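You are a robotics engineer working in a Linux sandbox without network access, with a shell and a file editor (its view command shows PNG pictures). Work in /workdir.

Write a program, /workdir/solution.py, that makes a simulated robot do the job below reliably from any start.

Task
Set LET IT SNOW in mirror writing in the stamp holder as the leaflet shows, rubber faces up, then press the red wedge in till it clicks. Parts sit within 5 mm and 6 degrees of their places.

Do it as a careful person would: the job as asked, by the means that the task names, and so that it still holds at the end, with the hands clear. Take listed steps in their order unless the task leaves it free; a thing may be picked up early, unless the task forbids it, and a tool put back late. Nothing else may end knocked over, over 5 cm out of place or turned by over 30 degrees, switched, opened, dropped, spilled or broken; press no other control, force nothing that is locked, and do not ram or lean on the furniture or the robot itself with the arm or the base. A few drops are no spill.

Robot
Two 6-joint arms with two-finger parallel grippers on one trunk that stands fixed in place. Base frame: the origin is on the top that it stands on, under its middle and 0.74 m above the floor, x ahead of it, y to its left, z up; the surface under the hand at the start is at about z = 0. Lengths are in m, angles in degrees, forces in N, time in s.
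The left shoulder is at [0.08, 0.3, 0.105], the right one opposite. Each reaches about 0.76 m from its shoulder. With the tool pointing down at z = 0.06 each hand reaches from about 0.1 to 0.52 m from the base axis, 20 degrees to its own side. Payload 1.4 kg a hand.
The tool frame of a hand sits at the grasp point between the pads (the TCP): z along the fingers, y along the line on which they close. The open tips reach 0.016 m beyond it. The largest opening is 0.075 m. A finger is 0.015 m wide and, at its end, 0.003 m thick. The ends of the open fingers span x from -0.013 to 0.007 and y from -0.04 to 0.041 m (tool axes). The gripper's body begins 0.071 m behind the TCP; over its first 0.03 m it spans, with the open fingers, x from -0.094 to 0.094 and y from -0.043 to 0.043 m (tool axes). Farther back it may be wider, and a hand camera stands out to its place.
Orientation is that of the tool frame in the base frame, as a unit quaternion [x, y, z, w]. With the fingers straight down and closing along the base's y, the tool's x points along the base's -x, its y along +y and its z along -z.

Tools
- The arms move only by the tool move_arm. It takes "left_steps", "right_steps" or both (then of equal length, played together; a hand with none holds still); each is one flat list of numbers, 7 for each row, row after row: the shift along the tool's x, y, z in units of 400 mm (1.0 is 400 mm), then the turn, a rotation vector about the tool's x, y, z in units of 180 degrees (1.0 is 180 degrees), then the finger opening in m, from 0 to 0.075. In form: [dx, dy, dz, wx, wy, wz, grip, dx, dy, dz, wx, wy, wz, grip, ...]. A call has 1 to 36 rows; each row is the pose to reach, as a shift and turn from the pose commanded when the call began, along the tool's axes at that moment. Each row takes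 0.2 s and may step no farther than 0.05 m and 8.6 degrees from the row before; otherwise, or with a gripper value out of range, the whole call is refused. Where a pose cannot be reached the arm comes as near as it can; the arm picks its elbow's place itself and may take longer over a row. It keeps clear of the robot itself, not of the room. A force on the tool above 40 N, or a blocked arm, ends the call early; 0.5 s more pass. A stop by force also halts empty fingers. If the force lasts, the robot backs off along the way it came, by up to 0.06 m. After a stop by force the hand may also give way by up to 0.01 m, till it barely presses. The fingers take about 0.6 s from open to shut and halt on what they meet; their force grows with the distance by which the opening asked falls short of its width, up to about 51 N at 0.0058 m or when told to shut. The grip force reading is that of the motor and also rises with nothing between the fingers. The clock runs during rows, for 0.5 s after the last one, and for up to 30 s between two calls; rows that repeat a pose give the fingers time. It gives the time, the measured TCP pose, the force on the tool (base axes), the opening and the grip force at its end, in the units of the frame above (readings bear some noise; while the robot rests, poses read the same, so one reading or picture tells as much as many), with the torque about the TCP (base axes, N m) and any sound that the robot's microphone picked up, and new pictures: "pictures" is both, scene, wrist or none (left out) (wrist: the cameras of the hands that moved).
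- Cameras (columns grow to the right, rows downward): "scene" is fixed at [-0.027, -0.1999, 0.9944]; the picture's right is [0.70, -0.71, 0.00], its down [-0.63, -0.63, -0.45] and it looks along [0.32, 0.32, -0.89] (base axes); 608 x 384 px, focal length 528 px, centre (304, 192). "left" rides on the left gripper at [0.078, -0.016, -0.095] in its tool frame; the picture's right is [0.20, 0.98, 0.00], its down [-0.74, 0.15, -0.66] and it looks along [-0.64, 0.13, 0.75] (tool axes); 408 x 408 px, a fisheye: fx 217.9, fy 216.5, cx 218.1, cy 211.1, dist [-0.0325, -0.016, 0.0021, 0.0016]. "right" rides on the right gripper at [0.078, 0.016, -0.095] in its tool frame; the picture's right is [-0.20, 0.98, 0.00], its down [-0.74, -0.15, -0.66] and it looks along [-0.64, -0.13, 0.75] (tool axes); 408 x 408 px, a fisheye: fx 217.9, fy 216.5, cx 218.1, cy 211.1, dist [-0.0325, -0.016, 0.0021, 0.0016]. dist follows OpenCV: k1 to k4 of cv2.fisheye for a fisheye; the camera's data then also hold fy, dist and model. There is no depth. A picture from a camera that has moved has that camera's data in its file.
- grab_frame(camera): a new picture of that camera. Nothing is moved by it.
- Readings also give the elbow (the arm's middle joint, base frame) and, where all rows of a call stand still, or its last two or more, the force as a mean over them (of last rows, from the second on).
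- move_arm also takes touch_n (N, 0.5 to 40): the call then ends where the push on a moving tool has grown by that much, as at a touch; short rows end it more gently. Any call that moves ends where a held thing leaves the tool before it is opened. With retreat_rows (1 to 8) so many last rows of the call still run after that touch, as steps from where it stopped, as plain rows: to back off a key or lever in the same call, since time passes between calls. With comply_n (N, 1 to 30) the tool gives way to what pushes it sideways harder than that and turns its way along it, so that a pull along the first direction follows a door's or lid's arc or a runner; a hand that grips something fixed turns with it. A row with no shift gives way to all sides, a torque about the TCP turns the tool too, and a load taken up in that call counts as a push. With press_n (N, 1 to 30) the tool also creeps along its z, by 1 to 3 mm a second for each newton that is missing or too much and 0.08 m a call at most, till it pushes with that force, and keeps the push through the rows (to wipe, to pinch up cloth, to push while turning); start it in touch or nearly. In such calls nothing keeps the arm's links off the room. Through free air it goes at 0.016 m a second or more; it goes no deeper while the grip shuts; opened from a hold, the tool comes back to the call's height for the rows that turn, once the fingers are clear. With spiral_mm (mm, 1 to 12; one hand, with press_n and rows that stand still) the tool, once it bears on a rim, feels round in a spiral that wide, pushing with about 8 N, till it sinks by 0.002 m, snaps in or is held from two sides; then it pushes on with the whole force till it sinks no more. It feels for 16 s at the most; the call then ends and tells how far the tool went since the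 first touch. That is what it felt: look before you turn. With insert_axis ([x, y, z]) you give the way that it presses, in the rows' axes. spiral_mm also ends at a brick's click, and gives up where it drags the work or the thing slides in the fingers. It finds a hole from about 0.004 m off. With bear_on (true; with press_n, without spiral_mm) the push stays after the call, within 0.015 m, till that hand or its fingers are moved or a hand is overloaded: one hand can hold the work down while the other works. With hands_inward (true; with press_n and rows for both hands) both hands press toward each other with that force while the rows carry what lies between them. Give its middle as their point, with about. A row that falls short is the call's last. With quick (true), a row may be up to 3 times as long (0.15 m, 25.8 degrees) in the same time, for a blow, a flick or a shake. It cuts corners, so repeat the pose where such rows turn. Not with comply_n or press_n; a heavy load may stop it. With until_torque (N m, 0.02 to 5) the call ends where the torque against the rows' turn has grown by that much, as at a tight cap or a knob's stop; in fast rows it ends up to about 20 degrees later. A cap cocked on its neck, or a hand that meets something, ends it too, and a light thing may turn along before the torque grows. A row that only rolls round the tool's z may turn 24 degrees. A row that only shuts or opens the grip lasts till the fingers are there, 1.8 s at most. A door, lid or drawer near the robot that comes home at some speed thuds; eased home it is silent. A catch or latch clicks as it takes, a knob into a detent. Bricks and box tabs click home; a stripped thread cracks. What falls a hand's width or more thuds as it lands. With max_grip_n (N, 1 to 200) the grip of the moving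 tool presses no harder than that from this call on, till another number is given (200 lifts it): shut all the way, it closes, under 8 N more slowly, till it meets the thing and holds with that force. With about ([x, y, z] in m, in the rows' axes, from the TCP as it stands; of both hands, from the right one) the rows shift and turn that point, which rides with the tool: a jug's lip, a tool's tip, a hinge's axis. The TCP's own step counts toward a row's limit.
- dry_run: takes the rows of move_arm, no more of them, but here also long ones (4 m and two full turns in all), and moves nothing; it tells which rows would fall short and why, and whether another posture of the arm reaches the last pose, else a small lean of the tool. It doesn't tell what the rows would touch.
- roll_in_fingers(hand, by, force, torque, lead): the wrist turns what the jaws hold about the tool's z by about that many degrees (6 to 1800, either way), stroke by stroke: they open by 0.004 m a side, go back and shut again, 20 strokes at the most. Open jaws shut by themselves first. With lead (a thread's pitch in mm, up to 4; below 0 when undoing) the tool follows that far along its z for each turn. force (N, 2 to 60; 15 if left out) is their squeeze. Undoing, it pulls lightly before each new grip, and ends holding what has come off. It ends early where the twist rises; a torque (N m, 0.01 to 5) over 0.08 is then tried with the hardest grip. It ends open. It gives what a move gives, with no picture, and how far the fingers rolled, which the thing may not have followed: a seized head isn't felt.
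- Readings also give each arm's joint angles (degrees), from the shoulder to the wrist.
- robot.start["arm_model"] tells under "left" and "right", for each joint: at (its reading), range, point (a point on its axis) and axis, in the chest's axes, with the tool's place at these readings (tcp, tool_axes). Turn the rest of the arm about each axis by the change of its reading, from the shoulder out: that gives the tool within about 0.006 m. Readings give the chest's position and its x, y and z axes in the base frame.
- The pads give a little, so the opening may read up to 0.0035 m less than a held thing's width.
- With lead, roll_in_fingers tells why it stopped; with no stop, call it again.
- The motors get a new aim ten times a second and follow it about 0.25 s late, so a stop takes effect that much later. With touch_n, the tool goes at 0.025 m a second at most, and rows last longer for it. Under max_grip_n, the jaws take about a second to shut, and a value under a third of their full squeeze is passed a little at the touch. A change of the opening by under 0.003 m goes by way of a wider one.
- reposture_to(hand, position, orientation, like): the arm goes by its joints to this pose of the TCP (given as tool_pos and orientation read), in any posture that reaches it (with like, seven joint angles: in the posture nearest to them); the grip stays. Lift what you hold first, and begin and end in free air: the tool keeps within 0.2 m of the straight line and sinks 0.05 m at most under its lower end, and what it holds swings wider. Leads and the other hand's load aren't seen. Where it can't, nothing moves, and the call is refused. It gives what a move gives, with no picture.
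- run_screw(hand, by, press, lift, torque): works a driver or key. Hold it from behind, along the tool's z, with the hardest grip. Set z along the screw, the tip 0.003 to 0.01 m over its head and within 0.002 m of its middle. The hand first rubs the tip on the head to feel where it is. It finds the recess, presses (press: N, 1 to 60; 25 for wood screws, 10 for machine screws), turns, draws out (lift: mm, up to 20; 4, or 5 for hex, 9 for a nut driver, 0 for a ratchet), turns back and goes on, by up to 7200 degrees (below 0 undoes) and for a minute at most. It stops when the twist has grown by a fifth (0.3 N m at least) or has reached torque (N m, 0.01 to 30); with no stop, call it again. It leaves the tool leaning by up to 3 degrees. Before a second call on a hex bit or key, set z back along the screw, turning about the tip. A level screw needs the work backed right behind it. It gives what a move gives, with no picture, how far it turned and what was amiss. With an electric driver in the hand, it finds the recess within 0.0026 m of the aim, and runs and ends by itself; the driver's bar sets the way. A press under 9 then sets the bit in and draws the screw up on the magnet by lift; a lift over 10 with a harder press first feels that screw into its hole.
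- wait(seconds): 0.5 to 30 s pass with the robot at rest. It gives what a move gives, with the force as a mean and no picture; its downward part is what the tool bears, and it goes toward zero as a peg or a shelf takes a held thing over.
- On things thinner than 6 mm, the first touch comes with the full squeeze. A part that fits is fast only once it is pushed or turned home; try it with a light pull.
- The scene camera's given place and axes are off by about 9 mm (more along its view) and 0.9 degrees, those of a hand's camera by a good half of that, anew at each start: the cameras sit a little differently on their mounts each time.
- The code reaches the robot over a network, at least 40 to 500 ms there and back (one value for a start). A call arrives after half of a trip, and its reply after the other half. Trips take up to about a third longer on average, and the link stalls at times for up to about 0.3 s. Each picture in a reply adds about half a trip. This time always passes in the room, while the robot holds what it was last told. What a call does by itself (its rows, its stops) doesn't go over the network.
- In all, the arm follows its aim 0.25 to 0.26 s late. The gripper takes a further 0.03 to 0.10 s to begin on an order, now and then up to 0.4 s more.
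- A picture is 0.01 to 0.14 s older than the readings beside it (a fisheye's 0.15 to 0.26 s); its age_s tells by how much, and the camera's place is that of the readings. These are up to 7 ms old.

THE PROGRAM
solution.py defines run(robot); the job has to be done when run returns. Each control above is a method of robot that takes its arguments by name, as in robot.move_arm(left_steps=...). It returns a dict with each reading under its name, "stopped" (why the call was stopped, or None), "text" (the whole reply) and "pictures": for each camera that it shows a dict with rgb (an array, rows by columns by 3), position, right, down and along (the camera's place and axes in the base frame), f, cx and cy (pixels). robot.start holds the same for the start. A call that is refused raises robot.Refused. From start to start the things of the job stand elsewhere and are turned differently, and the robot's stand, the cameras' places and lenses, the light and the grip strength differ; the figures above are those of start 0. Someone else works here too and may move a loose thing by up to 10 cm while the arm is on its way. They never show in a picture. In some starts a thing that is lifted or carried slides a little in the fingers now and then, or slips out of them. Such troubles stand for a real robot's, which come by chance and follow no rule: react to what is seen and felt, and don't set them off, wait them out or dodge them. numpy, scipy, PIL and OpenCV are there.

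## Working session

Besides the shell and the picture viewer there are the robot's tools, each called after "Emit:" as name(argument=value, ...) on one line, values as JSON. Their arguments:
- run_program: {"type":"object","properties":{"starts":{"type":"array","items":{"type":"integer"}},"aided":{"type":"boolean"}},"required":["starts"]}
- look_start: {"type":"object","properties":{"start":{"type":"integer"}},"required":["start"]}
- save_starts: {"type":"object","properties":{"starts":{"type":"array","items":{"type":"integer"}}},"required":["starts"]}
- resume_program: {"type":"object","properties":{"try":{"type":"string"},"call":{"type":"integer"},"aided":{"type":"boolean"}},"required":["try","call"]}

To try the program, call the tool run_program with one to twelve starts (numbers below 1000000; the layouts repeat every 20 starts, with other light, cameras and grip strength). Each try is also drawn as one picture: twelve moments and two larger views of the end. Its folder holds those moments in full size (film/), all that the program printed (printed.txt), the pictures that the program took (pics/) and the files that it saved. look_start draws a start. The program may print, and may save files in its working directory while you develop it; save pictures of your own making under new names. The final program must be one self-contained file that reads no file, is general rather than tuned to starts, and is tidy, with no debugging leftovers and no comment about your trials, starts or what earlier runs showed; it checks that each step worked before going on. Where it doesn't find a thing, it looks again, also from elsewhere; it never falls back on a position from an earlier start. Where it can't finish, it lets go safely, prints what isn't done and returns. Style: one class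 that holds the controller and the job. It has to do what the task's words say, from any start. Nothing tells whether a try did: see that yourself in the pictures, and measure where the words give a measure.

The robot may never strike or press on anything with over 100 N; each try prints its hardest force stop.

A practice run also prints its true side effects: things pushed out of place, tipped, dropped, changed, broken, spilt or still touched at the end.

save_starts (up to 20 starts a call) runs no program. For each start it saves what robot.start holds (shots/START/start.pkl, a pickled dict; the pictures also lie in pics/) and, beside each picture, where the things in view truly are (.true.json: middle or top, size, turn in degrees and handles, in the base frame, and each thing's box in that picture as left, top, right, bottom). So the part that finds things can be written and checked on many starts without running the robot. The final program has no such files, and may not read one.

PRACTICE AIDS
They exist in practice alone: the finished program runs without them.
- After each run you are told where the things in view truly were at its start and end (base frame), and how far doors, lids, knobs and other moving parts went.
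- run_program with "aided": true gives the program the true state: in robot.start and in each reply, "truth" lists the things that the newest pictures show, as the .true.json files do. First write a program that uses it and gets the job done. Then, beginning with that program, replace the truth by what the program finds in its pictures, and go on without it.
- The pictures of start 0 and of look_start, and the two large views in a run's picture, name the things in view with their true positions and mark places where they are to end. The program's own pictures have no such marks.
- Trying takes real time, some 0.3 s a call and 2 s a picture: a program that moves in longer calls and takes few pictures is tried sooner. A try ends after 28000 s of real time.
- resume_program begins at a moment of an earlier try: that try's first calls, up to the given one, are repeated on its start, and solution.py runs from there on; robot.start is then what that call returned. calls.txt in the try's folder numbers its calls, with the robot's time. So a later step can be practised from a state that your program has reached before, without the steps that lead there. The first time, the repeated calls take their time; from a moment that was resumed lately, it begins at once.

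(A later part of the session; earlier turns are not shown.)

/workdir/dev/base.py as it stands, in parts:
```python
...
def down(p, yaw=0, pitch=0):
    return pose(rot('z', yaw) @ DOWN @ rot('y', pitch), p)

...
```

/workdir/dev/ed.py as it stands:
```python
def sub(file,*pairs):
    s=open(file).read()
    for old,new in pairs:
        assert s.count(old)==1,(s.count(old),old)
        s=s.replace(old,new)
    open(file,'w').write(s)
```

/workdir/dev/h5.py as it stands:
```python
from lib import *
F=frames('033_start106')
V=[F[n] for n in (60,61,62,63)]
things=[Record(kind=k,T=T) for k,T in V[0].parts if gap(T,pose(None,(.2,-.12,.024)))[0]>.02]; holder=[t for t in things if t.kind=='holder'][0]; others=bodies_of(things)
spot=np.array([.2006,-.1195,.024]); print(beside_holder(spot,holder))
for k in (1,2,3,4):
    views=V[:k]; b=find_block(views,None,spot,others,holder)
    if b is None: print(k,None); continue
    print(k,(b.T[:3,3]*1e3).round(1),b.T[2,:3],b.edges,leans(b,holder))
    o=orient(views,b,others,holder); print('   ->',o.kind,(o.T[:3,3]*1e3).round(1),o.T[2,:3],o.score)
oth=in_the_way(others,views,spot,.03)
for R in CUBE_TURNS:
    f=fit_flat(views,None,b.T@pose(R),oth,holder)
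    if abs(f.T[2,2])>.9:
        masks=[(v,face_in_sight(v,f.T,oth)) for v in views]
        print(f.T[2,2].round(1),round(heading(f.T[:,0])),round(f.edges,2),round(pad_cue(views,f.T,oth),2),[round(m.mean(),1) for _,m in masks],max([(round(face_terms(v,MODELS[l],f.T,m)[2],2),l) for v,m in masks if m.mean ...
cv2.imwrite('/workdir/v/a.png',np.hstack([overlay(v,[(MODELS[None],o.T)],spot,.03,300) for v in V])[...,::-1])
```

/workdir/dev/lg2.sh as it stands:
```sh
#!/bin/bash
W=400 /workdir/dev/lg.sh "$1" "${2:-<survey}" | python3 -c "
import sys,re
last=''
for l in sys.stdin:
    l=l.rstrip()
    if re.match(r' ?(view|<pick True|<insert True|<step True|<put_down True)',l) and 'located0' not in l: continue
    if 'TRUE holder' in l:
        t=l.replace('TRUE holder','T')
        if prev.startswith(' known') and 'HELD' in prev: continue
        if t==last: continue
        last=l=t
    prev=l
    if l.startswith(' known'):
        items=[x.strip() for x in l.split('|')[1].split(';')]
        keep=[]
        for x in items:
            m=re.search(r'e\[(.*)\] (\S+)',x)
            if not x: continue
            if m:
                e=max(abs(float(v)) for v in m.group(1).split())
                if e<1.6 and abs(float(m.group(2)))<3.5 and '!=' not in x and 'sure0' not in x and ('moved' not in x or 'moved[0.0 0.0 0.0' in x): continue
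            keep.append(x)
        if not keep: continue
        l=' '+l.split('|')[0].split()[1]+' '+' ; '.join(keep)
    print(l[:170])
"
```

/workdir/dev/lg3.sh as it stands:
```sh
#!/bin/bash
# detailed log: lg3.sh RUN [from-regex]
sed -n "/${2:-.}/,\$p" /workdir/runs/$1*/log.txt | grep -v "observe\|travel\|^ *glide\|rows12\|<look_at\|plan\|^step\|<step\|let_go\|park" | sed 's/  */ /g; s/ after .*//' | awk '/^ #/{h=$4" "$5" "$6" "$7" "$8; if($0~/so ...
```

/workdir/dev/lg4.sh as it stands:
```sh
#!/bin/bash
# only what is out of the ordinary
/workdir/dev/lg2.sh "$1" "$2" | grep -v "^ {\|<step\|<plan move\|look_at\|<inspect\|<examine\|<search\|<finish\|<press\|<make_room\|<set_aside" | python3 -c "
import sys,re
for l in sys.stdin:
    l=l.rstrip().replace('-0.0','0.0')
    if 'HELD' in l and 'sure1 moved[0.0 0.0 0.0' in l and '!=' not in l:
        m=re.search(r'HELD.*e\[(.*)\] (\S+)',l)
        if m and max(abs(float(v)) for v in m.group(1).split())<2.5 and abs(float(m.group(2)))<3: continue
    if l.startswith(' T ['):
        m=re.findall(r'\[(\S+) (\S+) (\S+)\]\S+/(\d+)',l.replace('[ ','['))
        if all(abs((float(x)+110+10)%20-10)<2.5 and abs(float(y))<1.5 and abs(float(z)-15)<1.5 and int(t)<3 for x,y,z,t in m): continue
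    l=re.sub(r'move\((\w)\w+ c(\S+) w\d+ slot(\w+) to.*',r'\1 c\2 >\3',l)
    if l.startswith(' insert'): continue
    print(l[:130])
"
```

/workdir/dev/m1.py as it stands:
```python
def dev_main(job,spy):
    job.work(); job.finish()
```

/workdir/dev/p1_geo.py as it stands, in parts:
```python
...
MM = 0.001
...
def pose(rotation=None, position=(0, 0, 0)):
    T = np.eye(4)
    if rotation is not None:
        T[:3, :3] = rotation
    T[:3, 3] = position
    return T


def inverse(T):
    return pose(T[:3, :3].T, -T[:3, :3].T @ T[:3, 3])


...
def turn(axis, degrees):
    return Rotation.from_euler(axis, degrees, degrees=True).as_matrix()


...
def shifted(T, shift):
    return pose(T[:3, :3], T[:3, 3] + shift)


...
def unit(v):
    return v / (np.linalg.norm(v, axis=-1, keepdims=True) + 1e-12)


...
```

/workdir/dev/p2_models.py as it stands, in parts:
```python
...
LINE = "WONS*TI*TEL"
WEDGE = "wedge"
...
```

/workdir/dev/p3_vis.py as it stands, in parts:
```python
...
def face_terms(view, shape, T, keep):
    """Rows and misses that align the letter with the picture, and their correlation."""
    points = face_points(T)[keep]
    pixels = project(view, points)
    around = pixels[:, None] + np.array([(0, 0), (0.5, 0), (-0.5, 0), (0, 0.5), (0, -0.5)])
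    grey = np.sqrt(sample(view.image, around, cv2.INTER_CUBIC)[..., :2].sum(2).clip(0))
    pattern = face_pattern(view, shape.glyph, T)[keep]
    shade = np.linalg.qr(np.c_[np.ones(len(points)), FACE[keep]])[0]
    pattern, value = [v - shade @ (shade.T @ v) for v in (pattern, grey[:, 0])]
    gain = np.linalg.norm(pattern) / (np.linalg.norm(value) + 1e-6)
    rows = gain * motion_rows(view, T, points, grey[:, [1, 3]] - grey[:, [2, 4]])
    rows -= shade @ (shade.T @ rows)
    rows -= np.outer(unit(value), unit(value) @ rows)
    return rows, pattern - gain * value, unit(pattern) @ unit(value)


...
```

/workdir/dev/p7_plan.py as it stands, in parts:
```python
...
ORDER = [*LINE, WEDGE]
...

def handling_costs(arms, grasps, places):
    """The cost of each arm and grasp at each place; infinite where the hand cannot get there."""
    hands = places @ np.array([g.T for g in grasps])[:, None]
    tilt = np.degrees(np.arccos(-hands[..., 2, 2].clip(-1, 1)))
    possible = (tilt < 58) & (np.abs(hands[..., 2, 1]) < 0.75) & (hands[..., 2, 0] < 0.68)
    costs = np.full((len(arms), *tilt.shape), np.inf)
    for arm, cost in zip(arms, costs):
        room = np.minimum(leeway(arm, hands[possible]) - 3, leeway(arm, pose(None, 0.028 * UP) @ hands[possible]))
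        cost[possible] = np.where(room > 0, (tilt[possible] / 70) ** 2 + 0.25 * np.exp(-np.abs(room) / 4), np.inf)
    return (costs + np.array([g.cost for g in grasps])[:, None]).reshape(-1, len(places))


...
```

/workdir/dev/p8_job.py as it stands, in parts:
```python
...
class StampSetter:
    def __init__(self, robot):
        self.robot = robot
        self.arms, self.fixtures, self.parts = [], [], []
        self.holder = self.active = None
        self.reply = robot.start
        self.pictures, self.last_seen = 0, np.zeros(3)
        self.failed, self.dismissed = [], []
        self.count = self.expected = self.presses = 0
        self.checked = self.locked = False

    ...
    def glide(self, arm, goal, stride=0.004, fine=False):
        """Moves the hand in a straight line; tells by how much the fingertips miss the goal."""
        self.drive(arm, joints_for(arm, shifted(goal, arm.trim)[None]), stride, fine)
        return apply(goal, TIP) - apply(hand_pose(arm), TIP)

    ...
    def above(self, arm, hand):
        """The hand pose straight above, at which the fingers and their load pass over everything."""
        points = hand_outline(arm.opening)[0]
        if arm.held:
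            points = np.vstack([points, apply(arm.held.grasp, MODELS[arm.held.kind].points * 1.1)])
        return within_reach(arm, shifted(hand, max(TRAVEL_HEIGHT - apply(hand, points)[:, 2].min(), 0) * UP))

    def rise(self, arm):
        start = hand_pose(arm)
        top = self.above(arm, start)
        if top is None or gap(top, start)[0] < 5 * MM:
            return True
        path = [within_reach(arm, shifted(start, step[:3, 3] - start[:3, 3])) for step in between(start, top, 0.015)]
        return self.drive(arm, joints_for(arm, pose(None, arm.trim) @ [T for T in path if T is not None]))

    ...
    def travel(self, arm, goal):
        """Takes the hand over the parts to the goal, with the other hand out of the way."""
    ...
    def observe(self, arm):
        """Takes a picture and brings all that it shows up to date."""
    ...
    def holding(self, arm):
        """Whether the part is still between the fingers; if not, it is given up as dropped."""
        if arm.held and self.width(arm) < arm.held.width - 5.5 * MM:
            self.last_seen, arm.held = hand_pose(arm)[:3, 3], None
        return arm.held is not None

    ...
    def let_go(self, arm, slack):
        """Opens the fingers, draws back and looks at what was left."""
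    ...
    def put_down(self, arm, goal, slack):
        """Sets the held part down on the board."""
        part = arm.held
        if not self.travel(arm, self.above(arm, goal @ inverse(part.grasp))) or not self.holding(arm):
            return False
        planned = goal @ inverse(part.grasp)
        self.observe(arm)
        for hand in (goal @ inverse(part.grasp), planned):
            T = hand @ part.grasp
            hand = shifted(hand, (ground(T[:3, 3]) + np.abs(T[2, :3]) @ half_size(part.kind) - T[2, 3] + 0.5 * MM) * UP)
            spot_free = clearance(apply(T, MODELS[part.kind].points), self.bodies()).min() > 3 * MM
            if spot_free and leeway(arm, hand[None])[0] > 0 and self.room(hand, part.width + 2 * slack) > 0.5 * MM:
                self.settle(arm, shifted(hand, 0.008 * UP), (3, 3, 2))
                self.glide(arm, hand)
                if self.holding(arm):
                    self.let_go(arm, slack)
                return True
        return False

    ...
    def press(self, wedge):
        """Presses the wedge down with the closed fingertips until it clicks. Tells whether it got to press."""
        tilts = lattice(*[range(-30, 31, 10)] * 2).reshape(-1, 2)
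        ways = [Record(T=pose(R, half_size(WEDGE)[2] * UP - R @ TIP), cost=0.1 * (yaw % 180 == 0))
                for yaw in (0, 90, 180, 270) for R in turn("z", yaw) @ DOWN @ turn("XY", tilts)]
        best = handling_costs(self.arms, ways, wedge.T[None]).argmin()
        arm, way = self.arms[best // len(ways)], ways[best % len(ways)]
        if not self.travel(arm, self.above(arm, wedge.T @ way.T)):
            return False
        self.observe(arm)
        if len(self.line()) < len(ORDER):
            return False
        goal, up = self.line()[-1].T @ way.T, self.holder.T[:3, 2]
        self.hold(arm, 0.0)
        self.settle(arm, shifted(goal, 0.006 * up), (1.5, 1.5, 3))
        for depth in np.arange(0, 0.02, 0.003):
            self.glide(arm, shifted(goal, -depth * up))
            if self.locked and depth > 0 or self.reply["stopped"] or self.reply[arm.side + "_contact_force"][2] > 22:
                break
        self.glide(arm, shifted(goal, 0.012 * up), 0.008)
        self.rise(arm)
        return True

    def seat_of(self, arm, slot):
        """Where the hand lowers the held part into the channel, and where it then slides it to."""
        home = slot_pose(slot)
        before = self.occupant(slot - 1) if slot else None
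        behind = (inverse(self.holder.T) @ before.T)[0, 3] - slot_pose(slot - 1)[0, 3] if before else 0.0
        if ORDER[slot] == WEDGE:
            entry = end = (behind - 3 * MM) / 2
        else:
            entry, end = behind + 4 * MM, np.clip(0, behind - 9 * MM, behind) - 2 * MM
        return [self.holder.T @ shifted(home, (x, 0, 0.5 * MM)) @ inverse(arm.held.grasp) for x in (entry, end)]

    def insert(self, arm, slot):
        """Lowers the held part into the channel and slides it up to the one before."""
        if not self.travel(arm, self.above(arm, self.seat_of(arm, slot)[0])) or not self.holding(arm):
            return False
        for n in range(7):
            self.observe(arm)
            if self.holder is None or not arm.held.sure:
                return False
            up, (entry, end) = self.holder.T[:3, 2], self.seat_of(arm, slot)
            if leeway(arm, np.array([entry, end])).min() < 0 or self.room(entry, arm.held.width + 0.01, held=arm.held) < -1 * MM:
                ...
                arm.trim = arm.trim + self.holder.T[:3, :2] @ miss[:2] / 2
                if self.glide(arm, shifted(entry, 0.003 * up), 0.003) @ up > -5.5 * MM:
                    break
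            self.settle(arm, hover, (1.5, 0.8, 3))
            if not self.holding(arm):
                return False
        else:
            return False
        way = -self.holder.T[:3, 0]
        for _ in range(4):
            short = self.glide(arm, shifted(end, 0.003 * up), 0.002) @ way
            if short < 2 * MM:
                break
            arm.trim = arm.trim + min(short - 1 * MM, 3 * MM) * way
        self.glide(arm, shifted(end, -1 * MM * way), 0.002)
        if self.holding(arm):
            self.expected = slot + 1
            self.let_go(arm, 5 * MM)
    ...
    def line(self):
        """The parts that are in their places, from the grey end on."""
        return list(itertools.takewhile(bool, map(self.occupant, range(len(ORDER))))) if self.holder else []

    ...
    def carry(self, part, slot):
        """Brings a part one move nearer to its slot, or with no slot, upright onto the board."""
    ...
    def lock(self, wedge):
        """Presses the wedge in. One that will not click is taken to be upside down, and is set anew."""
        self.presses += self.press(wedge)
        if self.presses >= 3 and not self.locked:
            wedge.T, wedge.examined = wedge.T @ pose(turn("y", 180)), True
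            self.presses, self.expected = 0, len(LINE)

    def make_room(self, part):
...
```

```bash
cd /workdir/dev; python3 - <<'E'
from ed import sub
sub('p3_vis.py',
('''"""Rows and misses that align the letter with the picture, and their correlation."""''','''"""Rows and misses that align the letter with the picture, and their correlation, which is low on a plain face."""'''),
('''    return rows, pattern - gain * value, unit(pattern) @ unit(value)
''','''    return rows, pattern - gain * value, unit(pattern) @ unit(value) * min(value.std() / (0.05 * grey.mean() + 1e-6), 1)
'''))
sub('p7_plan.py',
('''        cost[possible] = np.where(room > 0, (tilt[possible] / 70) ** 2 + 0.25 * np.exp(-np.abs(room) / 4), np.inf)
''','''        cost[possible] = np.where(room > 0, (tilt[possible] / 70) ** 2 + 0.25 * np.exp(-np.abs(room) / 4), np.inf)
        cost += near_trunk(arm, hands)
'''),
('''def handling_costs(''','''def near_trunk(arm, hands):
    """Whether the wrist or the fingers come so near the robot itself that it may refuse to go there."""
    local = inverse(arm.stand) @ hands
    return (local[..., 0, :3] @ arm.wrist + local[..., 0, 3] < 0.02) | (local[..., 0, 3] < 0.06)


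def handling_costs('''))
sub('p8_job.py',
('''                self.glide(arm, hand)
                if self.holding(arm):
                    self.let_go(arm, slack)
                return True
''','''                if self.glide(arm, hand)[2] < -6 * MM and self.reply[arm.side + "_contact_force"][2] < 8:
                    return False
                if self.holding(arm):
                    self.let_go(arm, slack)
                return True
'''),
('''            entry = end = (behind - 3 * MM) / 2
''','''            entry, end = (behind - 2 * MM) / 2, 2.5 * MM
'''),
('''        """Lowers the held part into the channel and slides it up to the one before."""''','''        """Lowers the held part into the channel and slides it up to the stamp before it, or the wedge up to the red stop."""'''),
('''        way = -self.holder.T[:3, 0]
''','''        way = self.holder.T[:3, 0] * (1 if ORDER[slot] == WEDGE else -1)
'''),
('''        """Presses the wedge in. One that will not click is taken to be upside down, and is set anew."""
        self.presses += self.press(wedge)
        if self.presses >= 3 and not self.locked:
            wedge.T, wedge.examined = wedge.T @ pose(turn("y", 180)), True
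            self.presses, self.expected = 0, len(LINE)
''','''        """Presses the wedge in. If it will not click it is set anew, and after that taken to be upside down."""
        self.attempts += 1
        if self.attempts % 3:
            return self.press(wedge)
        wedge.examined, self.expected = True, len(LINE)
        if self.attempts % 2:
            return self.carry(wedge, len(LINE))
        wedge.T = wedge.T @ pose(turn("y", 180))
'''),
('self.count = self.expected = self.presses = 0','self.count = self.expected = self.attempts = 0'),
('''until it clicks. Tells whether it got to press."""''','''until it clicks."""'''),
('''        if not self.travel(arm, self.above(arm, wedge.T @ way.T)):
            return False
        self.observe(arm)
        if len(self.line()) < len(ORDER):
            return False
''','''        if not self.travel(arm, self.above(arm, wedge.T @ way.T)):
            return
        self.observe(arm)
        if len(self.line()) < len(ORDER):
            return
'''),
('''        self.glide(arm, shifted(goal, 0.012 * up), 0.008)
        self.rise(arm)
        return True
''','''        self.glide(arm, shifted(goal, 0.012 * up), 0.008)
        self.rise(arm)
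'''))
E
python3 h5.py | head -8; cat p1_geo.py
```

```text
0.059737999377411505
1 [ 198.8 -119.8   24. ] [ 0. -0.  1.] 0.5889583499860352 False
   -> None [ 200.3 -119.8   24. ] [-0. -0. -1.] 0.6272649635586125
2 [ 201.  -119.8   24.1] [0. 0. 1.] 0.5172954737357989 False
   -> None [ 200.5 -119.8   24. ] [-0. -0. -1.] 0.5931214484859
3 [ 200.9 -119.8   24.2] [0. 0. 1.] 0.4582773679984066 False
   -> None [ 200.6 -119.7   24. ] [-0. -0. -1.] 0.5557520196011592
4 [ 200.7 -119.6   24.3] [0. 0. 1.] 0.5552384907514738 False
"""Sets LET IT SNOW in mirror writing in the stamp holder and locks the line with the red wedge.

The hand cameras are located on the printed grid of the board, which also calibrates the arms.
Every part is measured by fitting its model to the pictures, before and after each step.
"""
import itertools
from types import SimpleNamespace as Record

import cv2
import numpy as np
from scipy.spatial import ConvexHull
from scipy.spatial.transform import Rotation

MM = 0.001
UP = np.array([0.0, 0.0, 1.0])


# ---------------------------------------------------------------- geometry

def pose(rotation=None, position=(0, 0, 0)):
    T = np.eye(4)
    if rotation is not None:
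        T[:3, :3] = rotation
    T[:3, 3] = position
    return T


def inverse(T):
    return pose(T[:3, :3].T, -T[:3, :3].T @ T[:3, 3])


def apply(T, points):
    return points @ T[:3, :3].T + T[:3, 3]


def turn(axis, degrees):
    return Rotation.from_euler(axis, degrees, degrees=True).as_matrix()


def nudge(T, step):
    """T shifted by step[:3] and turned about its own origin by the rotation vector step[3:]."""
    return pose(Rotation.from_rotvec(step[3:]).as_matrix() @ T[:3, :3], T[:3, 3] + step[:3])


def offset(A, B):
    """The step that nudges B onto A."""
    return np.r_[A[:3, 3] - B[:3, 3], Rotation.from_matrix(A[:3, :3] @ B[:3, :3].T).as_rotvec()]


def shifted(T, shift):
    return pose(T[:3, :3], T[:3, 3] + shift)


def gap(A, B):
    """Distance in m and angle in degrees between two poses."""
    step = offset(A, B)
    return np.linalg.norm(step[:3]), np.degrees(np.linalg.norm(step[3:]))


def unit(v):
    return v / (np.linalg.norm(v, axis=-1, keepdims=True) + 1e-12)


def heading(v):
    return np.degrees(np.arctan2(v[1], v[0]))


def lattice(*axes):
    return np.stack(np.meshgrid(*axes, indexing="ij"), -1)


def along(corners, spacing):
    """Points along a line through the corners."""
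    pieces = zip(corners[:-1], corners[1:])
    return np.vstack([np.linspace(a, b, int(np.linalg.norm(np.subtract(b, a)) / spacing) + 2) for a, b in pieces])


def mirrored(points):
    """The points with their mirror images in x and y."""
    return np.array([np.multiply(points, (a, b, 1)) for a in (1, -1) for b in (1, -1)])


def solid(corners):
    """A convex body from its corners in mm."""
    corners = np.reshape(corners, (-1, 3)) * MM
    planes = np.unique(ConvexHull(corners).equations.round(7), axis=0)
    middle = corners.mean(0)
    return Record(corners=corners, planes=planes, middle=middle,
                  radius=np.linalg.norm(corners - middle, axis=1).max())


def box(x, y, z):
    return solid(lattice(x, y, z))


def model(solids, lines, spacing, glyph=None):
    """A part: the bodies that fill it, and points on its edges (lines in mm) to find in pictures."""
    points, tangents = [], []
    for a, b in np.reshape(lines, (-1, 2, 3)):
        n = max(1, round(np.linalg.norm(b - a) / spacing))
        points.append(a + (b - a) * ((np.arange(n) + 0.75) / (n + 0.5))[:, None])
        tangents.append(np.tile(unit(b - a), (n, 1)))
    points, first = np.unique(np.vstack(points).round(3), axis=0, return_index=True)
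    return Record(solids=solids, points=points * MM, tangents=np.vstack(tangents)[first], glyph=glyph)


def rim(x, y, z):
    return [[(x, y, z), (-x, y, z)], [(x, y, z), (x, -y, z)]]


def hidden(points, eye, bodies, slack):
    """Which points cannot be seen from the eye; bodies are pairs of a solid and its pose."""
    out = np.zeros(len(points), bool)
    reach = np.linalg.norm(points - eye, axis=1)
    sight = (points - eye) / reach[:, None]
    for body, T in bodies:
        middle = apply(T, body.middle) - eye
        near = (sight @ middle) ** 2 > middle @ middle - body.radius ** 2
        if near.any():
            normals = body.planes[:, :3] @ T[:3, :3].T
            height = normals @ (eye - T[:3, 3]) + body.planes[:, 3] - slack
            slope = sight[near] @ normals.T
            cut = -height / np.where(np.abs(slope) < 1e-9, 1e-9, slope)
            enter = np.where(slope < 0, cut, 0).max(1)
            leave = np.where(slope >= 0, cut, np.inf).min(1)
            out[near] |= enter < np.minimum(leave, reach[near])
    return out


def clearance(points, bodies):
    """About how far each point is from the nearest body; negative inside."""
    out = np.full(len(points), 0.05)
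    for body, T in bodies:
        near = ((points - apply(T, body.middle)) ** 2).sum(1) < (body.radius + 0.03) ** 2
        if near.any():
            local = (points[near] - T[:3, 3]) @ T[:3, :3]
            out[near] = np.minimum(out[near], (local @ body.planes[:, :3].T + body.planes[:, 3]).max(1))
    return out



def relief(points, bodies):
    """The height of the highest body over each point, or zero."""
    heights = np.zeros(points.shape[:-1])
    for body, T in bodies:
        normals = body.planes[:, :3] @ T[:3, :3].T
        level = (T[:3, 3] - points * (1, 1, 0)) @ normals.T - body.planes[:, 3]
        upper = normals[:, 2] > -1e-6
        top = (level[..., upper] / np.maximum(normals[upper, 2], 1e-6)).min(-1)
        bottom = (level[..., ~upper] / normals[~upper, 2]).max(-1)
        heights = np.maximum(heights, top * (top > bottom))
    return heights
```

```bash
cd /workdir/dev; cat p[0-9]_*.py t2.py m1.py > ../solution.py; python3 -c "
import ast;ast.parse(open('/workdir/solution.py').read())"
```

```text
(no output)
```

Emit:
run_program(starts=[211,213,215,218,219,201], aided=true)

```text
start 211: the program ran to its end; ended at 1629 s after 652 calls; force stops 0; side effects: none; picture: runs/035_start211/film.png
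truly, at the start (base frame, m): stamp holder middle [0.314, 0.025, 0.021], turned 86.0 degrees; letter w stamp middle [0.485, -0.041, 0.024], turned 177.0 degrees; letter o stamp middle [0.388, 0.254, 0.024], turned -38.0 degrees; letter n stamp middle [0.462, -0.176, 0.024], turned 108.0 degrees; letter s stamp middle [0.346, -0.224, 0.024], turned -177.0 degrees; snowflake stamp middle [0.325, 0.312, 0.024], turned 103.0 degrees; letter t stamp middle [0.228, 0.082, 0.024], turned -73.0 degrees; letter i stamp middle [0.203, -0.24, 0.015], turned -45.0 degrees; snowflake stamp middle [0.247, 0.022, 0.024], turned -101.0 degrees; letter t stamp middle [0.452, 0.078, 0.024], turned -32.0 degrees; letter e stamp middle [0.436, -0.039, 0.024], turned -176.0 degrees; letter l stamp middle [0.286, -0.164, 0.024], turned 26.0 degrees; locking wedge middle [0.417, -0.18, 0.025], turned 5.0 degrees; letter h stamp middle [0.465, 0.28, 0.024], turned -90.0 degrees; letter a stamp middle [0.395, 0.07, 0.024], turned -90.0 degrees; blue project board middle [0.37, 0.07, 0.009], turned -90.0 degrees
truly, at the end (base frame, m): stamp holder middle [0.314, 0.025, 0.021], turned 86.0 degrees; letter w stamp middle [0.307, -0.085, 0.036], turned 86.0 degrees; letter o stamp middle [0.309, -0.065, 0.036], turned -94.0 degrees; letter n stamp middle [0.309, -0.045, 0.036], turned -94.0 degrees; letter s stamp middle [0.311, -0.025, 0.036], turned -94.0 degrees; snowflake stamp middle [0.316, 0.055, 0.036], turned 86.0 degrees; letter t stamp middle [0.313, 0.015, 0.036], turned 86.0 degrees; letter i stamp middle [0.314, 0.035, 0.036], turned 86.0 degrees; snowflake stamp middle [0.312, -0.005, 0.036], turned -94.0 degrees; letter t stamp middle [0.318, 0.075, 0.036], turned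 86.0 degrees; letter e stamp middle [0.318, 0.095, 0.036], turned 86.0 degrees; letter l stamp middle [0.32, 0.115, 0.036], turned 86.0 degrees; locking wedge middle [0.321, 0.136, 0.037], turned -94.0 degrees; letter h stamp middle [0.465, 0.28, 0.024], turned -90.0 degrees; blue project board middle [0.37, 0.07, 0.009], turned -90.0 degrees; letter a stamp middle [0.395, 0.07, 0.024], turned -90.0 degrees
Done: the line is set and the wedge has clicked.
t 1629.1 calls 652 pics 153 cpu 300

start 213: the program ran to its end; ended at 710 s after 298 calls; force stops 0; side effects: none; picture: runs/035_start213/film.png
truly, at the start (base frame, m): stamp holder middle [0.276, 0.105, 0.021], turned -95.0 degrees; letter w stamp middle [0.433, -0.1, 0.024], turned 134.0 degrees; letter o stamp middle [0.455, 0.037, 0.024], turned -35.0 degrees; letter n stamp middle [0.359, 0.197, 0.024], turned 163.0 degrees; letter s stamp middle [0.207, -0.138, 0.024], turned -94.0 degrees; snowflake stamp middle [0.393, 0.255, 0.024], turned 14.0 degrees; letter t stamp middle [0.285, 0.359, 0.024], turned 166.0 degrees; letter i stamp middle [0.437, 0.165, 0.024], turned -151.0 degrees; snowflake stamp middle [0.258, 0.308, 0.024], turned 29.0 degrees; letter t stamp middle [0.42, 0.106, 0.024], turned 69.0 degrees; letter e stamp middle [0.259, -0.059, 0.024], turned -51.0 degrees; letter l stamp middle [0.334, -0.155, 0.024], turned 145.0 degrees; locking wedge middle [0.432, -0.164, 0.025], turned 110.0 degrees; letter h stamp middle [0.415, 0.33, 0.024], turned -90.0 degrees; letter a stamp middle [0.345, 0.12, 0.024], turned -90.0 degrees; blue project board middle [0.32, 0.12, 0.009], turned -90.0 degrees
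truly, at the end (base frame, m): stamp holder middle [0.276, 0.105, 0.021], turned -95.0 degrees; letter w stamp middle [0.285, 0.215, 0.036], turned -95.0 degrees; letter o stamp middle [0.284, 0.195, 0.036], turned -95.0 degrees; letter n stamp middle [0.282, 0.175, 0.036], turned 85.0 degrees; letter s stamp middle [0.28, 0.155, 0.036], turned -95.0 degrees; snowflake stamp middle [0.279, 0.135, 0.036], turned -95.0 degrees; letter t stamp middle [0.272, 0.055, 0.036], turned -95.0 degrees; letter i stamp middle [0.276, 0.095, 0.036], turned 85.0 degrees; snowflake stamp middle [0.274, 0.075, 0.036], turned -95.0 degrees; letter t stamp middle [0.277, 0.115, 0.036], turned 85.0 degrees; letter e stamp middle [0.27, 0.035, 0.036], turned -95.0 degrees; letter l stamp middle [0.269, 0.015, 0.036], turned -95.0 degrees; locking wedge middle [0.267, -0.006, 0.037], turned 85.0 degrees; letter h stamp middle [0.415, 0.33, 0.024], turned -90.0 degrees; blue project board middle [0.32, 0.12, 0.009], turned -90.0 degrees; letter a stamp middle [0.345, 0.12, 0.024], turned -90.0 degrees
Done: the line is set and the wedge has clicked.
t 709.7 calls 298 pics 70 cpu 69

start 215: the program ran to its end; ended at 848 s after 386 calls; force stops 0; side effects: none; picture: runs/035_start215/film.png
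truly, at the start (base frame, m): stamp holder middle [0.31, 0.22, 0.021], turned -90.0 degrees; letter w stamp middle [0.385, 0.157, 0.024], turned 146.0 degrees; letter o stamp middle [0.48, 0.388, 0.024], turned 42.0 degrees; letter n stamp middle [0.44, 0.054, 0.024], turned -22.0 degrees; letter s stamp middle [0.446, 0.222, 0.024], turned 36.0 degrees; snowflake stamp middle [0.375, 0.407, 0.024], turned -49.0 degrees; letter t stamp middle [0.354, 0.01, 0.024], turned -97.0 degrees; letter i stamp middle [0.25, 0.314, 0.024], turned -176.0 degrees; snowflake stamp middle [0.454, 0.297, 0.024], turned 104.0 degrees; letter t stamp middle [0.294, -0.039, 0.024], turned -51.0 degrees; letter e stamp middle [0.317, 0.484, 0.024], turned 13.0 degrees; letter l stamp middle [0.512, -0.078, 0.024], turned -110.0 degrees; locking wedge middle [0.231, -0.047, 0.025], turned -95.0 degrees; letter a stamp middle [0.395, 0.22, 0.024], turned -90.0 degrees; blue project board middle [0.37, 0.22, 0.009], turned -90.0 degrees; letter h stamp middle [0.465, 0.43, 0.024], turned -90.0 degrees
truly, at the end (base frame, m): stamp holder middle [0.31, 0.22, 0.021], turned -90.0 degrees; letter w stamp middle [0.31, 0.33, 0.036], turned -90.0 degrees; letter o stamp middle [0.31, 0.31, 0.036], turned -90.0 degrees; letter n stamp middle [0.31, 0.29, 0.036], turned -90.0 degrees; letter s stamp middle [0.31, 0.27, 0.036], turned -90.0 degrees; snowflake stamp middle [0.31, 0.19, 0.036], turned -90.0 degrees; letter t stamp middle [0.31, 0.23, 0.036], turned -90.0 degrees; letter i stamp middle [0.31, 0.21, 0.036], turned 90.0 degrees; snowflake stamp middle [0.31, 0.25, 0.036], turned 90.0 degrees; letter t stamp middle [0.31, 0.17, 0.036], turned -90.0 degrees; letter e stamp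 middle [0.31, 0.15, 0.036], turned -90.0 degrees; letter l stamp middle [0.31, 0.13, 0.036], turned -90.0 degrees; locking wedge middle [0.31, 0.109, 0.037], turned -90.0 degrees; letter h stamp middle [0.465, 0.43, 0.024], turned -90.0 degrees; blue project board middle [0.37, 0.22, 0.009], turned -90.0 degrees; letter a stamp middle [0.395, 0.22, 0.024], turned -90.0 degrees
Done: the line is set and the wedge has clicked.
t 847.5 calls 386 pics 84 cpu 79

start 218: the program ran to its end; ended at 752 s after 329 calls; force stops 0; side effects: none; picture: runs/035_start218/film.png
truly, at the start (base frame, m): stamp holder middle [0.257, 0.232, 0.021], turned -89.0 degrees; letter w stamp middle [0.249, 0.06, 0.024], turned 7.0 degrees; letter o stamp middle [0.288, 0.427, 0.024], turned 46.0 degrees; letter n stamp middle [0.455, 0.43, 0.024], turned 152.0 degrees; letter s stamp middle [0.187, -0.037, 0.024], turned -143.0 degrees; snowflake stamp middle [0.317, 0.298, 0.024], turned 0.0 degrees; letter t stamp middle [0.397, 0.28, 0.024], turned -164.0 degrees; letter i stamp middle [0.446, 0.174, 0.024], turned 153.0 degrees; snowflake stamp middle [0.313, 0.352, 0.024], turned -39.0 degrees; letter t stamp middle [0.342, 0.017, 0.024], turned 48.0 degrees; letter e stamp middle [0.228, 0.431, 0.024], turned -97.0 degrees; letter l stamp middle [0.279, -0.022, 0.024], turned 103.0 degrees; locking wedge middle [0.461, -0.023, 0.025], turned -127.0 degrees; letter a stamp middle [0.342, 0.233, 0.024], turned -89.0 degrees; blue project board middle [0.317, 0.233, 0.009], turned -89.0 degrees; letter h stamp middle [0.409, 0.445, 0.024], turned -89.0 degrees
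truly, at the end (base frame, m): stamp holder middle [0.257, 0.232, 0.021], turned -89.0 degrees; letter w stamp middle [0.255, 0.342, 0.036], turned -89.0 degrees; letter o stamp middle [0.256, 0.322, 0.036], turned -89.0 degrees; letter n stamp middle [0.256, 0.302, 0.036], turned -89.0 degrees; letter s stamp middle [0.256, 0.282, 0.036], turned -89.0 degrees; snowflake stamp middle [0.257, 0.262, 0.036], turned -89.0 degrees; letter t stamp middle [0.257, 0.242, 0.036], turned -89.0 degrees; letter i stamp middle [0.257, 0.222, 0.036], turned 91.0 degrees; snowflake stamp middle [0.258, 0.202, 0.036], turned -89.0 degrees; letter t stamp middle [0.258, 0.182, 0.036], turned -89.0 degrees; letter e stamp middle [0.258, 0.162, 0.036], turned -89.0 degrees; letter l stamp middle [0.259, 0.142, 0.036], turned -89.0 degrees; locking wedge middle [0.259, 0.121, 0.037], turned -89.0 degrees; letter h stamp middle [0.409, 0.445, 0.024], turned -89.0 degrees; blue project board middle [0.317, 0.233, 0.009], turned -89.0 degrees; letter a stamp middle [0.342, 0.234, 0.024], turned -89.0 degrees
Done: the line is set and the wedge has clicked.
t 752.2 calls 329 pics 70 cpu 73

start 219: the program ran to its end; ended at 1310 s after 471 calls; force stops 0; side effects: none; picture: runs/035_start219/film.png
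truly, at the start (base frame, m): stamp holder middle [0.273, 0.165, 0.021], turned 103.0 degrees; letter w stamp middle [0.405, -0.167, 0.024], turned -167.0 degrees; letter o stamp middle [0.48, 0.335, 0.024], turned 98.0 degrees; letter n stamp middle [0.504, 0.271, 0.024], turned -2.0 degrees; letter s stamp middle [0.324, -0.015, 0.024], turned 1.0 degrees; snowflake stamp middle [0.325, 0.331, 0.024], turned -75.0 degrees; letter t stamp middle [0.463, 0.066, 0.024], turned 28.0 degrees; letter i stamp middle [0.467, 0.229, 0.024], turned 140.0 degrees; snowflake stamp middle [0.435, -0.107, 0.024], turned -10.0 degrees; letter t stamp middle [0.507, -0.223, 0.024], turned 167.0 degrees; letter e stamp middle [0.45, 0.176, 0.024], turned 101.0 degrees; letter l stamp middle [0.41, -0.234, 0.024], turned 53.0 degrees; locking wedge middle [0.332, -0.089, 0.025], turned -23.0 degrees; letter h stamp middle [0.465, 0.28, 0.024], turned -90.0 degrees; letter a stamp middle [0.395, 0.07, 0.024], turned -90.0 degrees; blue project board middle [0.37, 0.07, 0.009], turned -90.0 degrees
truly, at the end (base frame, m): stamp holder middle [0.273, 0.165, 0.021], turned 103.0 degrees; letter w stamp middle [0.297, 0.058, 0.036], turned 103.0 degrees; letter o stamp middle [0.293, 0.077, 0.036], turned 103.0 degrees; letter n stamp middle [0.288, 0.097, 0.036], turned -77.0 degrees; letter s stamp middle [0.284, 0.116, 0.036], turned 102.0 degrees; snowflake stamp middle [0.28, 0.136, 0.036], turned -78.0 degrees; letter t stamp middle [0.275, 0.155, 0.036], turned 102.0 degrees; letter i stamp middle [0.271, 0.175, 0.036], turned 102.0 degrees; snowflake stamp middle [0.267, 0.194, 0.036], turned -78.0 degrees; letter t stamp middle [0.262, 0.214, 0.036], turned 102.0 degrees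; letter e stamp middle [0.258, 0.233, 0.036], turned 102.0 degrees; letter l stamp middle [0.253, 0.253, 0.036], turned 102.0 degrees; locking wedge middle [0.249, 0.274, 0.037], turned 102.0 degrees; letter h stamp middle [0.465, 0.28, 0.024], turned -90.0 degrees; blue project board middle [0.37, 0.07, 0.009], turned -90.0 degrees; letter a stamp middle [0.395, 0.07, 0.024], turned -90.0 degrees
Done: the line is set and the wedge has clicked.
t 1310.1 calls 471 pics 115 cpu 199

start 201: the program ran to its end; ended at 1809 s after 573 calls; force stops 0; side effects: none; picture: runs/035_start201/film.png
truly, at the start (base frame, m): stamp holder middle [0.305, 0.078, 0.021], turned -89.0 degrees; letter w stamp middle [0.364, -0.046, 0.024], turned 118.0 degrees; letter o stamp middle [0.202, -0.05, 0.015], turned -80.0 degrees; letter n stamp middle [0.466, -0.197, 0.024], turned 58.0 degrees; letter s stamp middle [0.348, -0.109, 0.024], turned -143.0 degrees; snowflake stamp middle [0.457, 0.155, 0.024], turned 54.0 degrees; letter t stamp middle [0.244, -0.088, 0.024], turned 114.0 degrees; letter i stamp middle [0.239, 0.076, 0.024], turned -162.0 degrees; snowflake stamp middle [0.493, 0.057, 0.024], turned -99.0 degrees; letter t stamp middle [0.443, 0.198, 0.024], turned 175.0 degrees; letter e stamp middle [0.188, -0.015, 0.01], turned 38.0 degrees; letter l stamp middle [0.256, -0.144, 0.024], turned 173.0 degrees; locking wedge middle [0.443, 0.062, 0.025], turned 101.0 degrees; letter h stamp middle [0.459, 0.29, 0.024], turned -89.0 degrees; letter a stamp middle [0.39, 0.079, 0.024], turned -89.0 degrees; blue project board middle [0.365, 0.079, 0.009], turned -89.0 degrees
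truly, at the end (base frame, m): stamp holder middle [0.306, 0.078, 0.021], turned -89.0 degrees; letter w stamp middle [0.305, 0.188, 0.036], turned -89.0 degrees; letter o stamp middle [0.305, 0.168, 0.036], turned -89.0 degrees; letter n stamp middle [0.305, 0.148, 0.036], turned 90.0 degrees; letter s stamp middle [0.305, 0.128, 0.036], turned -90.0 degrees; snowflake stamp middle [0.306, 0.108, 0.036], turned -90.0 degrees; letter t stamp middle [0.306, 0.028, 0.036], turned -90.0 degrees; letter i stamp middle [0.306, 0.068, 0.036], turned 90.0 degrees; snowflake stamp middle [0.306, 0.048, 0.036], turned 90.0 degrees; letter t stamp middle [0.305, 0.088, 0.036], turned -90.0 degrees; letter e stamp middle [0.306, 0.008, 0.036], turned -90.0 degrees; letter l stamp middle [0.307, -0.012, 0.036], turned -89.0 degrees; locking wedge middle [0.307, -0.033, 0.037], turned 90.0 degrees; letter h stamp middle [0.459, 0.29, 0.024], turned -89.0 degrees; blue project board middle [0.365, 0.079, 0.009], turned -89.0 degrees; letter a stamp middle [0.39, 0.079, 0.024], turned -89.0 degrees
Done: the line is set and the wedge has clicked.
t 1809.0 calls 573 pics 164 cpu 628
```

```bash
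cd /workdir/dev; cp ../solution.py sol_035.py; ./lg4.sh 035_start201 | grep -v "^ [A-Zw*?]* [A-Z*]* e\[" | head -130 | cut -c1-125
```

```text
<survey None 32.6s
 pick W@[124.9 -2.8 24. ]/-152/up1.00 l c1.59 >0
 pick O@[ 127.9 -164.5 15. ]/10/up1.00 l c1.25 >1
 pick N@[277. 98. 24.]/148/up1.00 r c1.62 >2
 pick S@[188.1 -18.8 24. ]/127/up1.00 r c1.47 >3
 pick *@[-75.3 92.3 24. ]/144/up1.00 l c1.17 >4
 pick T@[-118.1 79.5 24. ]/-95/up1.00 l c2.56 >None
 put_down left [-80. 40. 24.] 0.006
 pick T@[-79. 40.1 24. ]/-31/up1.00 l c1.12 >5
 pick I@[ 2. -125.9 24. ]/107/up1.00 l c1.07 >6
 HA*ITLw?WONS*T None!=E e[-0.1 3. 0. ] 45.7 tilt90
 pick *@[ 22.7 127. 24. ]/171/up1.00 l c1.27 >7
 pick T@[ 165.7 -123. 24. ]/-156/up1.00 r c1.54 >8
 HATLw?WONS*TI* None!=E e[0.3 3. 0. ] -70.1 tilt90
 HALw?WONS*TI* None!=E e[ 0.5 3.2 -0. ] -28.6 tilt90 ; HELD sure1 moved[0.0 0.0 0.0 0.0 0.0 0.0] T e[ 0.6 -0.1 -1.3] 1.1 tilt
 HALw?WONS*TI* None!=E e[ 0.4 3.2 -0. ] -17.9 tilt90 ; HELD sure1 moved[0.0 0.0 0.0 0.0 0.0 0.0] T e[ 1.1 0. -1.5] 1.0 tilt0
 HALw?WONS*TI*T None!=E e[ 0.5 3.1 -0. ] -24.6 tilt90
 examine None@[ 91.4 -175.5 10. ]/-78/up0.00
 search [ 91.4 -175.5 10. ] <function StampSetter.step.<lo
 examine None@[ 24.3 132.3 21. ]/9/up0.00
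 search [ 24.3 132.3 21. ] <function StampSetter.step.<lo
 examine None@[-186.3 174. 10. ]/176/up0.00
 search [-186.3 174. 10. ] <function StampSetter.step.<lo
 examine None@[ 94.6 -58.2 36. ]/-0/up1.00
 search [ 94.6 -58.2 36. ] <function StampSetter.step.<lo
 examine None@[-312.1 -271.9 17.9]/88/up0.96
 view97 call#346 located0 surprise 0.4 0.1 -0.3 0.0 -0.1 0.2
 view98 call#350 located0 surprise 0.0 0.0 -0.1 0.0 0.0 -0.1
 view99 call#352 located0 surprise 0.3 -1.4 0.5 -0.9 0.1 0.5
 search [-312.1 -271.9 17.9] <function StampSetter.step.<lo
 view100 call#355 located0 surprise 0.5 -0.4 0.1 0.4 0.1 -1.1
 HALwWONS*TI*T wedge e[-0.6 -1.1 -0. ] 5.8 tilt0
 search [-312.1 -271.9 17.9] <function StampSetter.step.<lo
 examine None@[-127.2 -234.7 12.6]/88/up0.01
 search [-127.2 -234.7 12.6] <function StampSetter.step.<lo
 examine None@[ 91.7 -175.5 10. ]/85/up0.00
 inspect_line
 HALwWONS*TI*T holder e[-3.9 -0.8 0. ] 0.0 tilt0
 search [ 95.8 -178. 10. ] <function StampSetter.step.<lo
 HALwWONS*TI*T holder e[-3.9 -0.6 0. ] 0.0 tilt0
 examine None@[ 93.9 -177.6 12. ]/22/up0.00
 HALwWONS*TI*T holder e[-2.9 -1. 0. ] 0.0 tilt0
 inspect_line
 HALwWONS*TIT?* None!=E e[ 1. 2.3 -0. ] 16.8 tilt90
 pick None@[ 91.9 -176.3 10. ]/-36/up0.00 r c3.23 >None
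 HALwWONS*TIT?* None!=E e[ 1. 1.7 -0. ] -78.9 tilt90
 put_down right [ 160. -120. 19.] 0.006
 HALwWONS*TIT* HELD sure1 moved[0.0 0.0 0.0 0.0 0.0 0.0] None!=E e[ 1.2 2.3 -0.9] -55.4 tilt90
 HALwWONS*TIT*? None!=E e[0.8 2.3 0. ] -17.1 tilt90
 examine None@[ 158.7 -120.5 19. ]/73/up0.00
 pick E@[ 158.7 -121.1 19. ]/96/up0.00 r c3.13 >None
 put_down right [ 160. -120. 24.] 0.006
 pick E@[ 159.3 -118.8 24. ]/59/up1.00 l c1.14 >9
 pick L@[ 221.8 -111.6 24. ]/-98/up1.00 r c1.35 >10
 inspect_line
 examine wedge@[17.8 77.5 25. ]/11/up1.00
 pick wedge@[18.1 77.1 25.1]/-169/up1.00 l c1.28 >11
 T [ -0. -59. 21.] 0.0 L[90. -0.6 15. ]-0/0 wedge[112. -2. 17.]179/0
 lock wedge@[112.3 -60.4 37. ]/-1/up1.00
 press wedge@[112.3 -60.4 37. ]/-1/up1.00
 <lock None 0.6s
finish
 inspect_line
```

```bash
cd /workdir/dev; ./lg3.sh 035_start201 "^ examine None@.  91.4" | grep -v "^   g " | head -24 | cut -c1-150; ./lg3.sh 035_start201 "^ examine None@.  91.7" | grep -v "^   g \|TRUE" | head -44 | cut -c1-150
```

```text
 examine None@[ 91.4 -175.5 10. ]/-78/up-0.00
 look_at [ 91.4 -175.5 10. ] 0.17 [ 258.3 -603.2 -754.6]
 view49 call#239 located1 surprise 1.0 -0.9 -0.0 0.0 -0.1 -0.7
 known HALwWONS*TI*T | L e[0.7 1.1 0. ] 0.4 tilt0
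 TRUE holder [ -0. -59. 21.] -0.0 *[30. -0.5 15. ]179/0 T[50. -0.9 15. ]-1/0
 look_at [ 91.4 -175.5 10. ] 0.17 [-258.3 603.2 -754.6]
 view50 call#241 located1 surprise 0.6 1.7 -1.0 0.5 0.0 1.1
 known HALwWONS*TI*T | 
 TRUE holder [ -0. -59. 21.] -0.0 *[30. -0.5 15. ]179/0 T[50. -0.9 15. ]-1/0
 <examine None 3.5s 
 search [ 91.4 -175.5 10. ] <function StampSetter.step.<lo
 look_at [ 91.4 -175.5 20. ] 0.2
 view51 call#244 located1 surprise 1.7 -0.2 2.4 -0.7 -1.2 0.4
 known HALwWONS*TI*T | T e[-0.3 0.9 -0. ] 1.3 tilt0 ; holder e[ 0.4 -0.9 0. ] 0.0 tilt0
 TRUE holder [ -0. -59. 21.] -0.0 *[30. -0.5 15. ]179/0 T[50. -0.9 15. ]-1/0
 look_at [ 70. -190. 20.] 0.2
 view52 call#246 located1 surprise 0.4 -0.1 -0.1 0.0 -0.3 -0.2
 known HALwWONS*TI*T | holder e[ 0.2 -0.8 0. ] -0.1 tilt0
 TRUE holder [ -0. -59. 21.] -0.0 *[30. -0.5 15. ]179/0 T[50. -0.9 15. ]-1/0
 look_at [ 200. -190. 20.] 0.2
 view53 call#248 located1 surprise 2.0 -1.5 0.6 -0.3 -0.1 0.4
 known HALwWONS*TI*T | 
 TRUE holder [ -0. -59. 21.] -0.0 *[30. -0.5 15. ]179/0 T[50. -0.9 15. ]-1/0
 look_at [ 70. -40. 20.] 0.2
 examine None@[ 91.7 -175.5 10. ]/85/up0.00
 look_at [ 91.7 -175.5 10. ] 0.17 [-616.3 -225.3 -754.6]
 view124 call#411 located1 surprise -1.2 0.4 0.6 0.3 0.3 0.4
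 known HALwWONS*TI*T | holder e[-0.1 -0.9 0. ] 0.1 tilt0
 inspect_line
 look_at [-85.2 -60. 41. ] 0.15
 view125 call#414 located1 surprise 1.8 3.0 1.5 0.1 -0.3 1.1
 known HALwWONS*TI*T? | W e[-0.2 -1.5 -0. ] -0.2 tilt0 ; O e[-0.2 -1.2 -0. ] -2.2 tilt0 ; S e[-0.4 -0.2 -0. ] 2.3 tilt0 ; * e[-0.2 -1.1 -0. ] 0.9 tilt
 look_at [ -0.7 -59.8 41. ] 0.15
 view126 call#416 located1 surprise 0.3 0.3 0.3 -0.0 -0.2 0.0
 known HALwWONS*TI*T? | S e[-0.2 -0.4 -0. ] 3.5 tilt0 ; * e[-0.3 -1.6 -0. ] 0.8 tilt0 ; I e[-0.3 -1. 0. ] 1.7 tilt0 ; holder e[-2.8 -0.8 0. ] 0.1 tilt
 look_at [ 82.1 -59.7 41. ] 0.15
 view127 call#418 located1 surprise -0.3 0.0 0.2 -0.4 0.1 -0.1
 known HALwWONS*TI*T | holder e[-3.9 -0.8 0. ] 0.0 tilt0
 <inspect_line None 4.7s 
 <examine None 6.7s 
 search [ 95.8 -178. 10. ] <function StampSetter.step.<lo
 look_at [ 95.8 -178. 20. ] 0.2
 view128 call#420 located1 surprise -0.8 0.4 0.0 -0.3 -0.0 -0.2
 known HALwWONS*TI*T | holder e[-3.9 -0.6 0. ] -0.0 tilt0
 <search None 4.0s 
 examine None@[ 93.9 -177.6 12. ]/22/up-0.00
 look_at [ 93.9 -177.6 12. ] 0.17 [-241. 610.3 -754.6]
 view129 call#422 located1 surprise -0.1 2.3 -0.5 1.2 0.6 -0.1
 known HALwWONS*TI*T | 
 look_at [ 93.9 -177.6 12. ] 0.17 [ 241. -610.3 -754.6]
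 view130 call#424 located1 surprise 0.6 -0.3 -0.0 -0.3 -0.4 -1.3
 known HALwWONS*TI*T | L e[0.8 1.1 0. ] -0.2 tilt0
 look_at [ 93.9 -177.6 12. ] 0.17 [-610.3 -241. -754.6]
 view131 call#429 located1 surprise -0.4 0.4 -0.1 0.4 0.2 0.2
 known HALwWONS*TI*T | holder e[-2.9 -1. 0. ] -0.0 tilt0
 inspect_line
 look_at [-87.9 -59.9 41. ] 0.15
 view132 call#433 located1 surprise 1.1 0.8 -0.4 -0.0 -0.1 0.9
 known HALwWONS*TI*T? | W e[-0.2 -0.8 -0. ] 0.2 tilt0 ; O e[-0.2 -1.3 -0. ] -3.7 tilt0 ; S e[-0.2 -0.3 -0. ] 5.1 tilt0 ; * e[ 0.5 -1.3 -0. ] 1.0 tilt0
 look_at [ -0.8 -59.9 41. ] 0.15
 view133 call#435 located1 surprise 0.8 -0.6 -0.2 -0.5 0.2 0.1
 known HALwWONS*TIT?* | N e[-0.5 -1. 0. ] -1.1 tilt0 ; S e[-0.2 -0.3 -0. ] 5.7 tilt0 ; * e[ 0. -1.6 -0. ] -0.5 tilt0 ; T e[-0.2 0.5 -0. ] 2.8 tilt0 ; 
 look_at [ 84.8 -59.8 41. ] 0.15
 view134 call#437 located1 surprise -0.7 -1.7 0.5 -0.6 0.3 -0.0
 known HALwWONS*TIT?* | T e[-0.5 0.8 -0. ] 1.1 tilt0 ; None!=E e[ 1. 2.3 -0. ] 16.8 tilt90 ; holder e[-0. -0.8 0. ] 0.0 tilt0
 <inspect_line None 5.8s 
 <examine None 12.7s 
 pick None@[ 91.9 -176.3 10. ]/-36/up0.00 move(right c3.23 w24 slotNone to[ 160. -120.])
```

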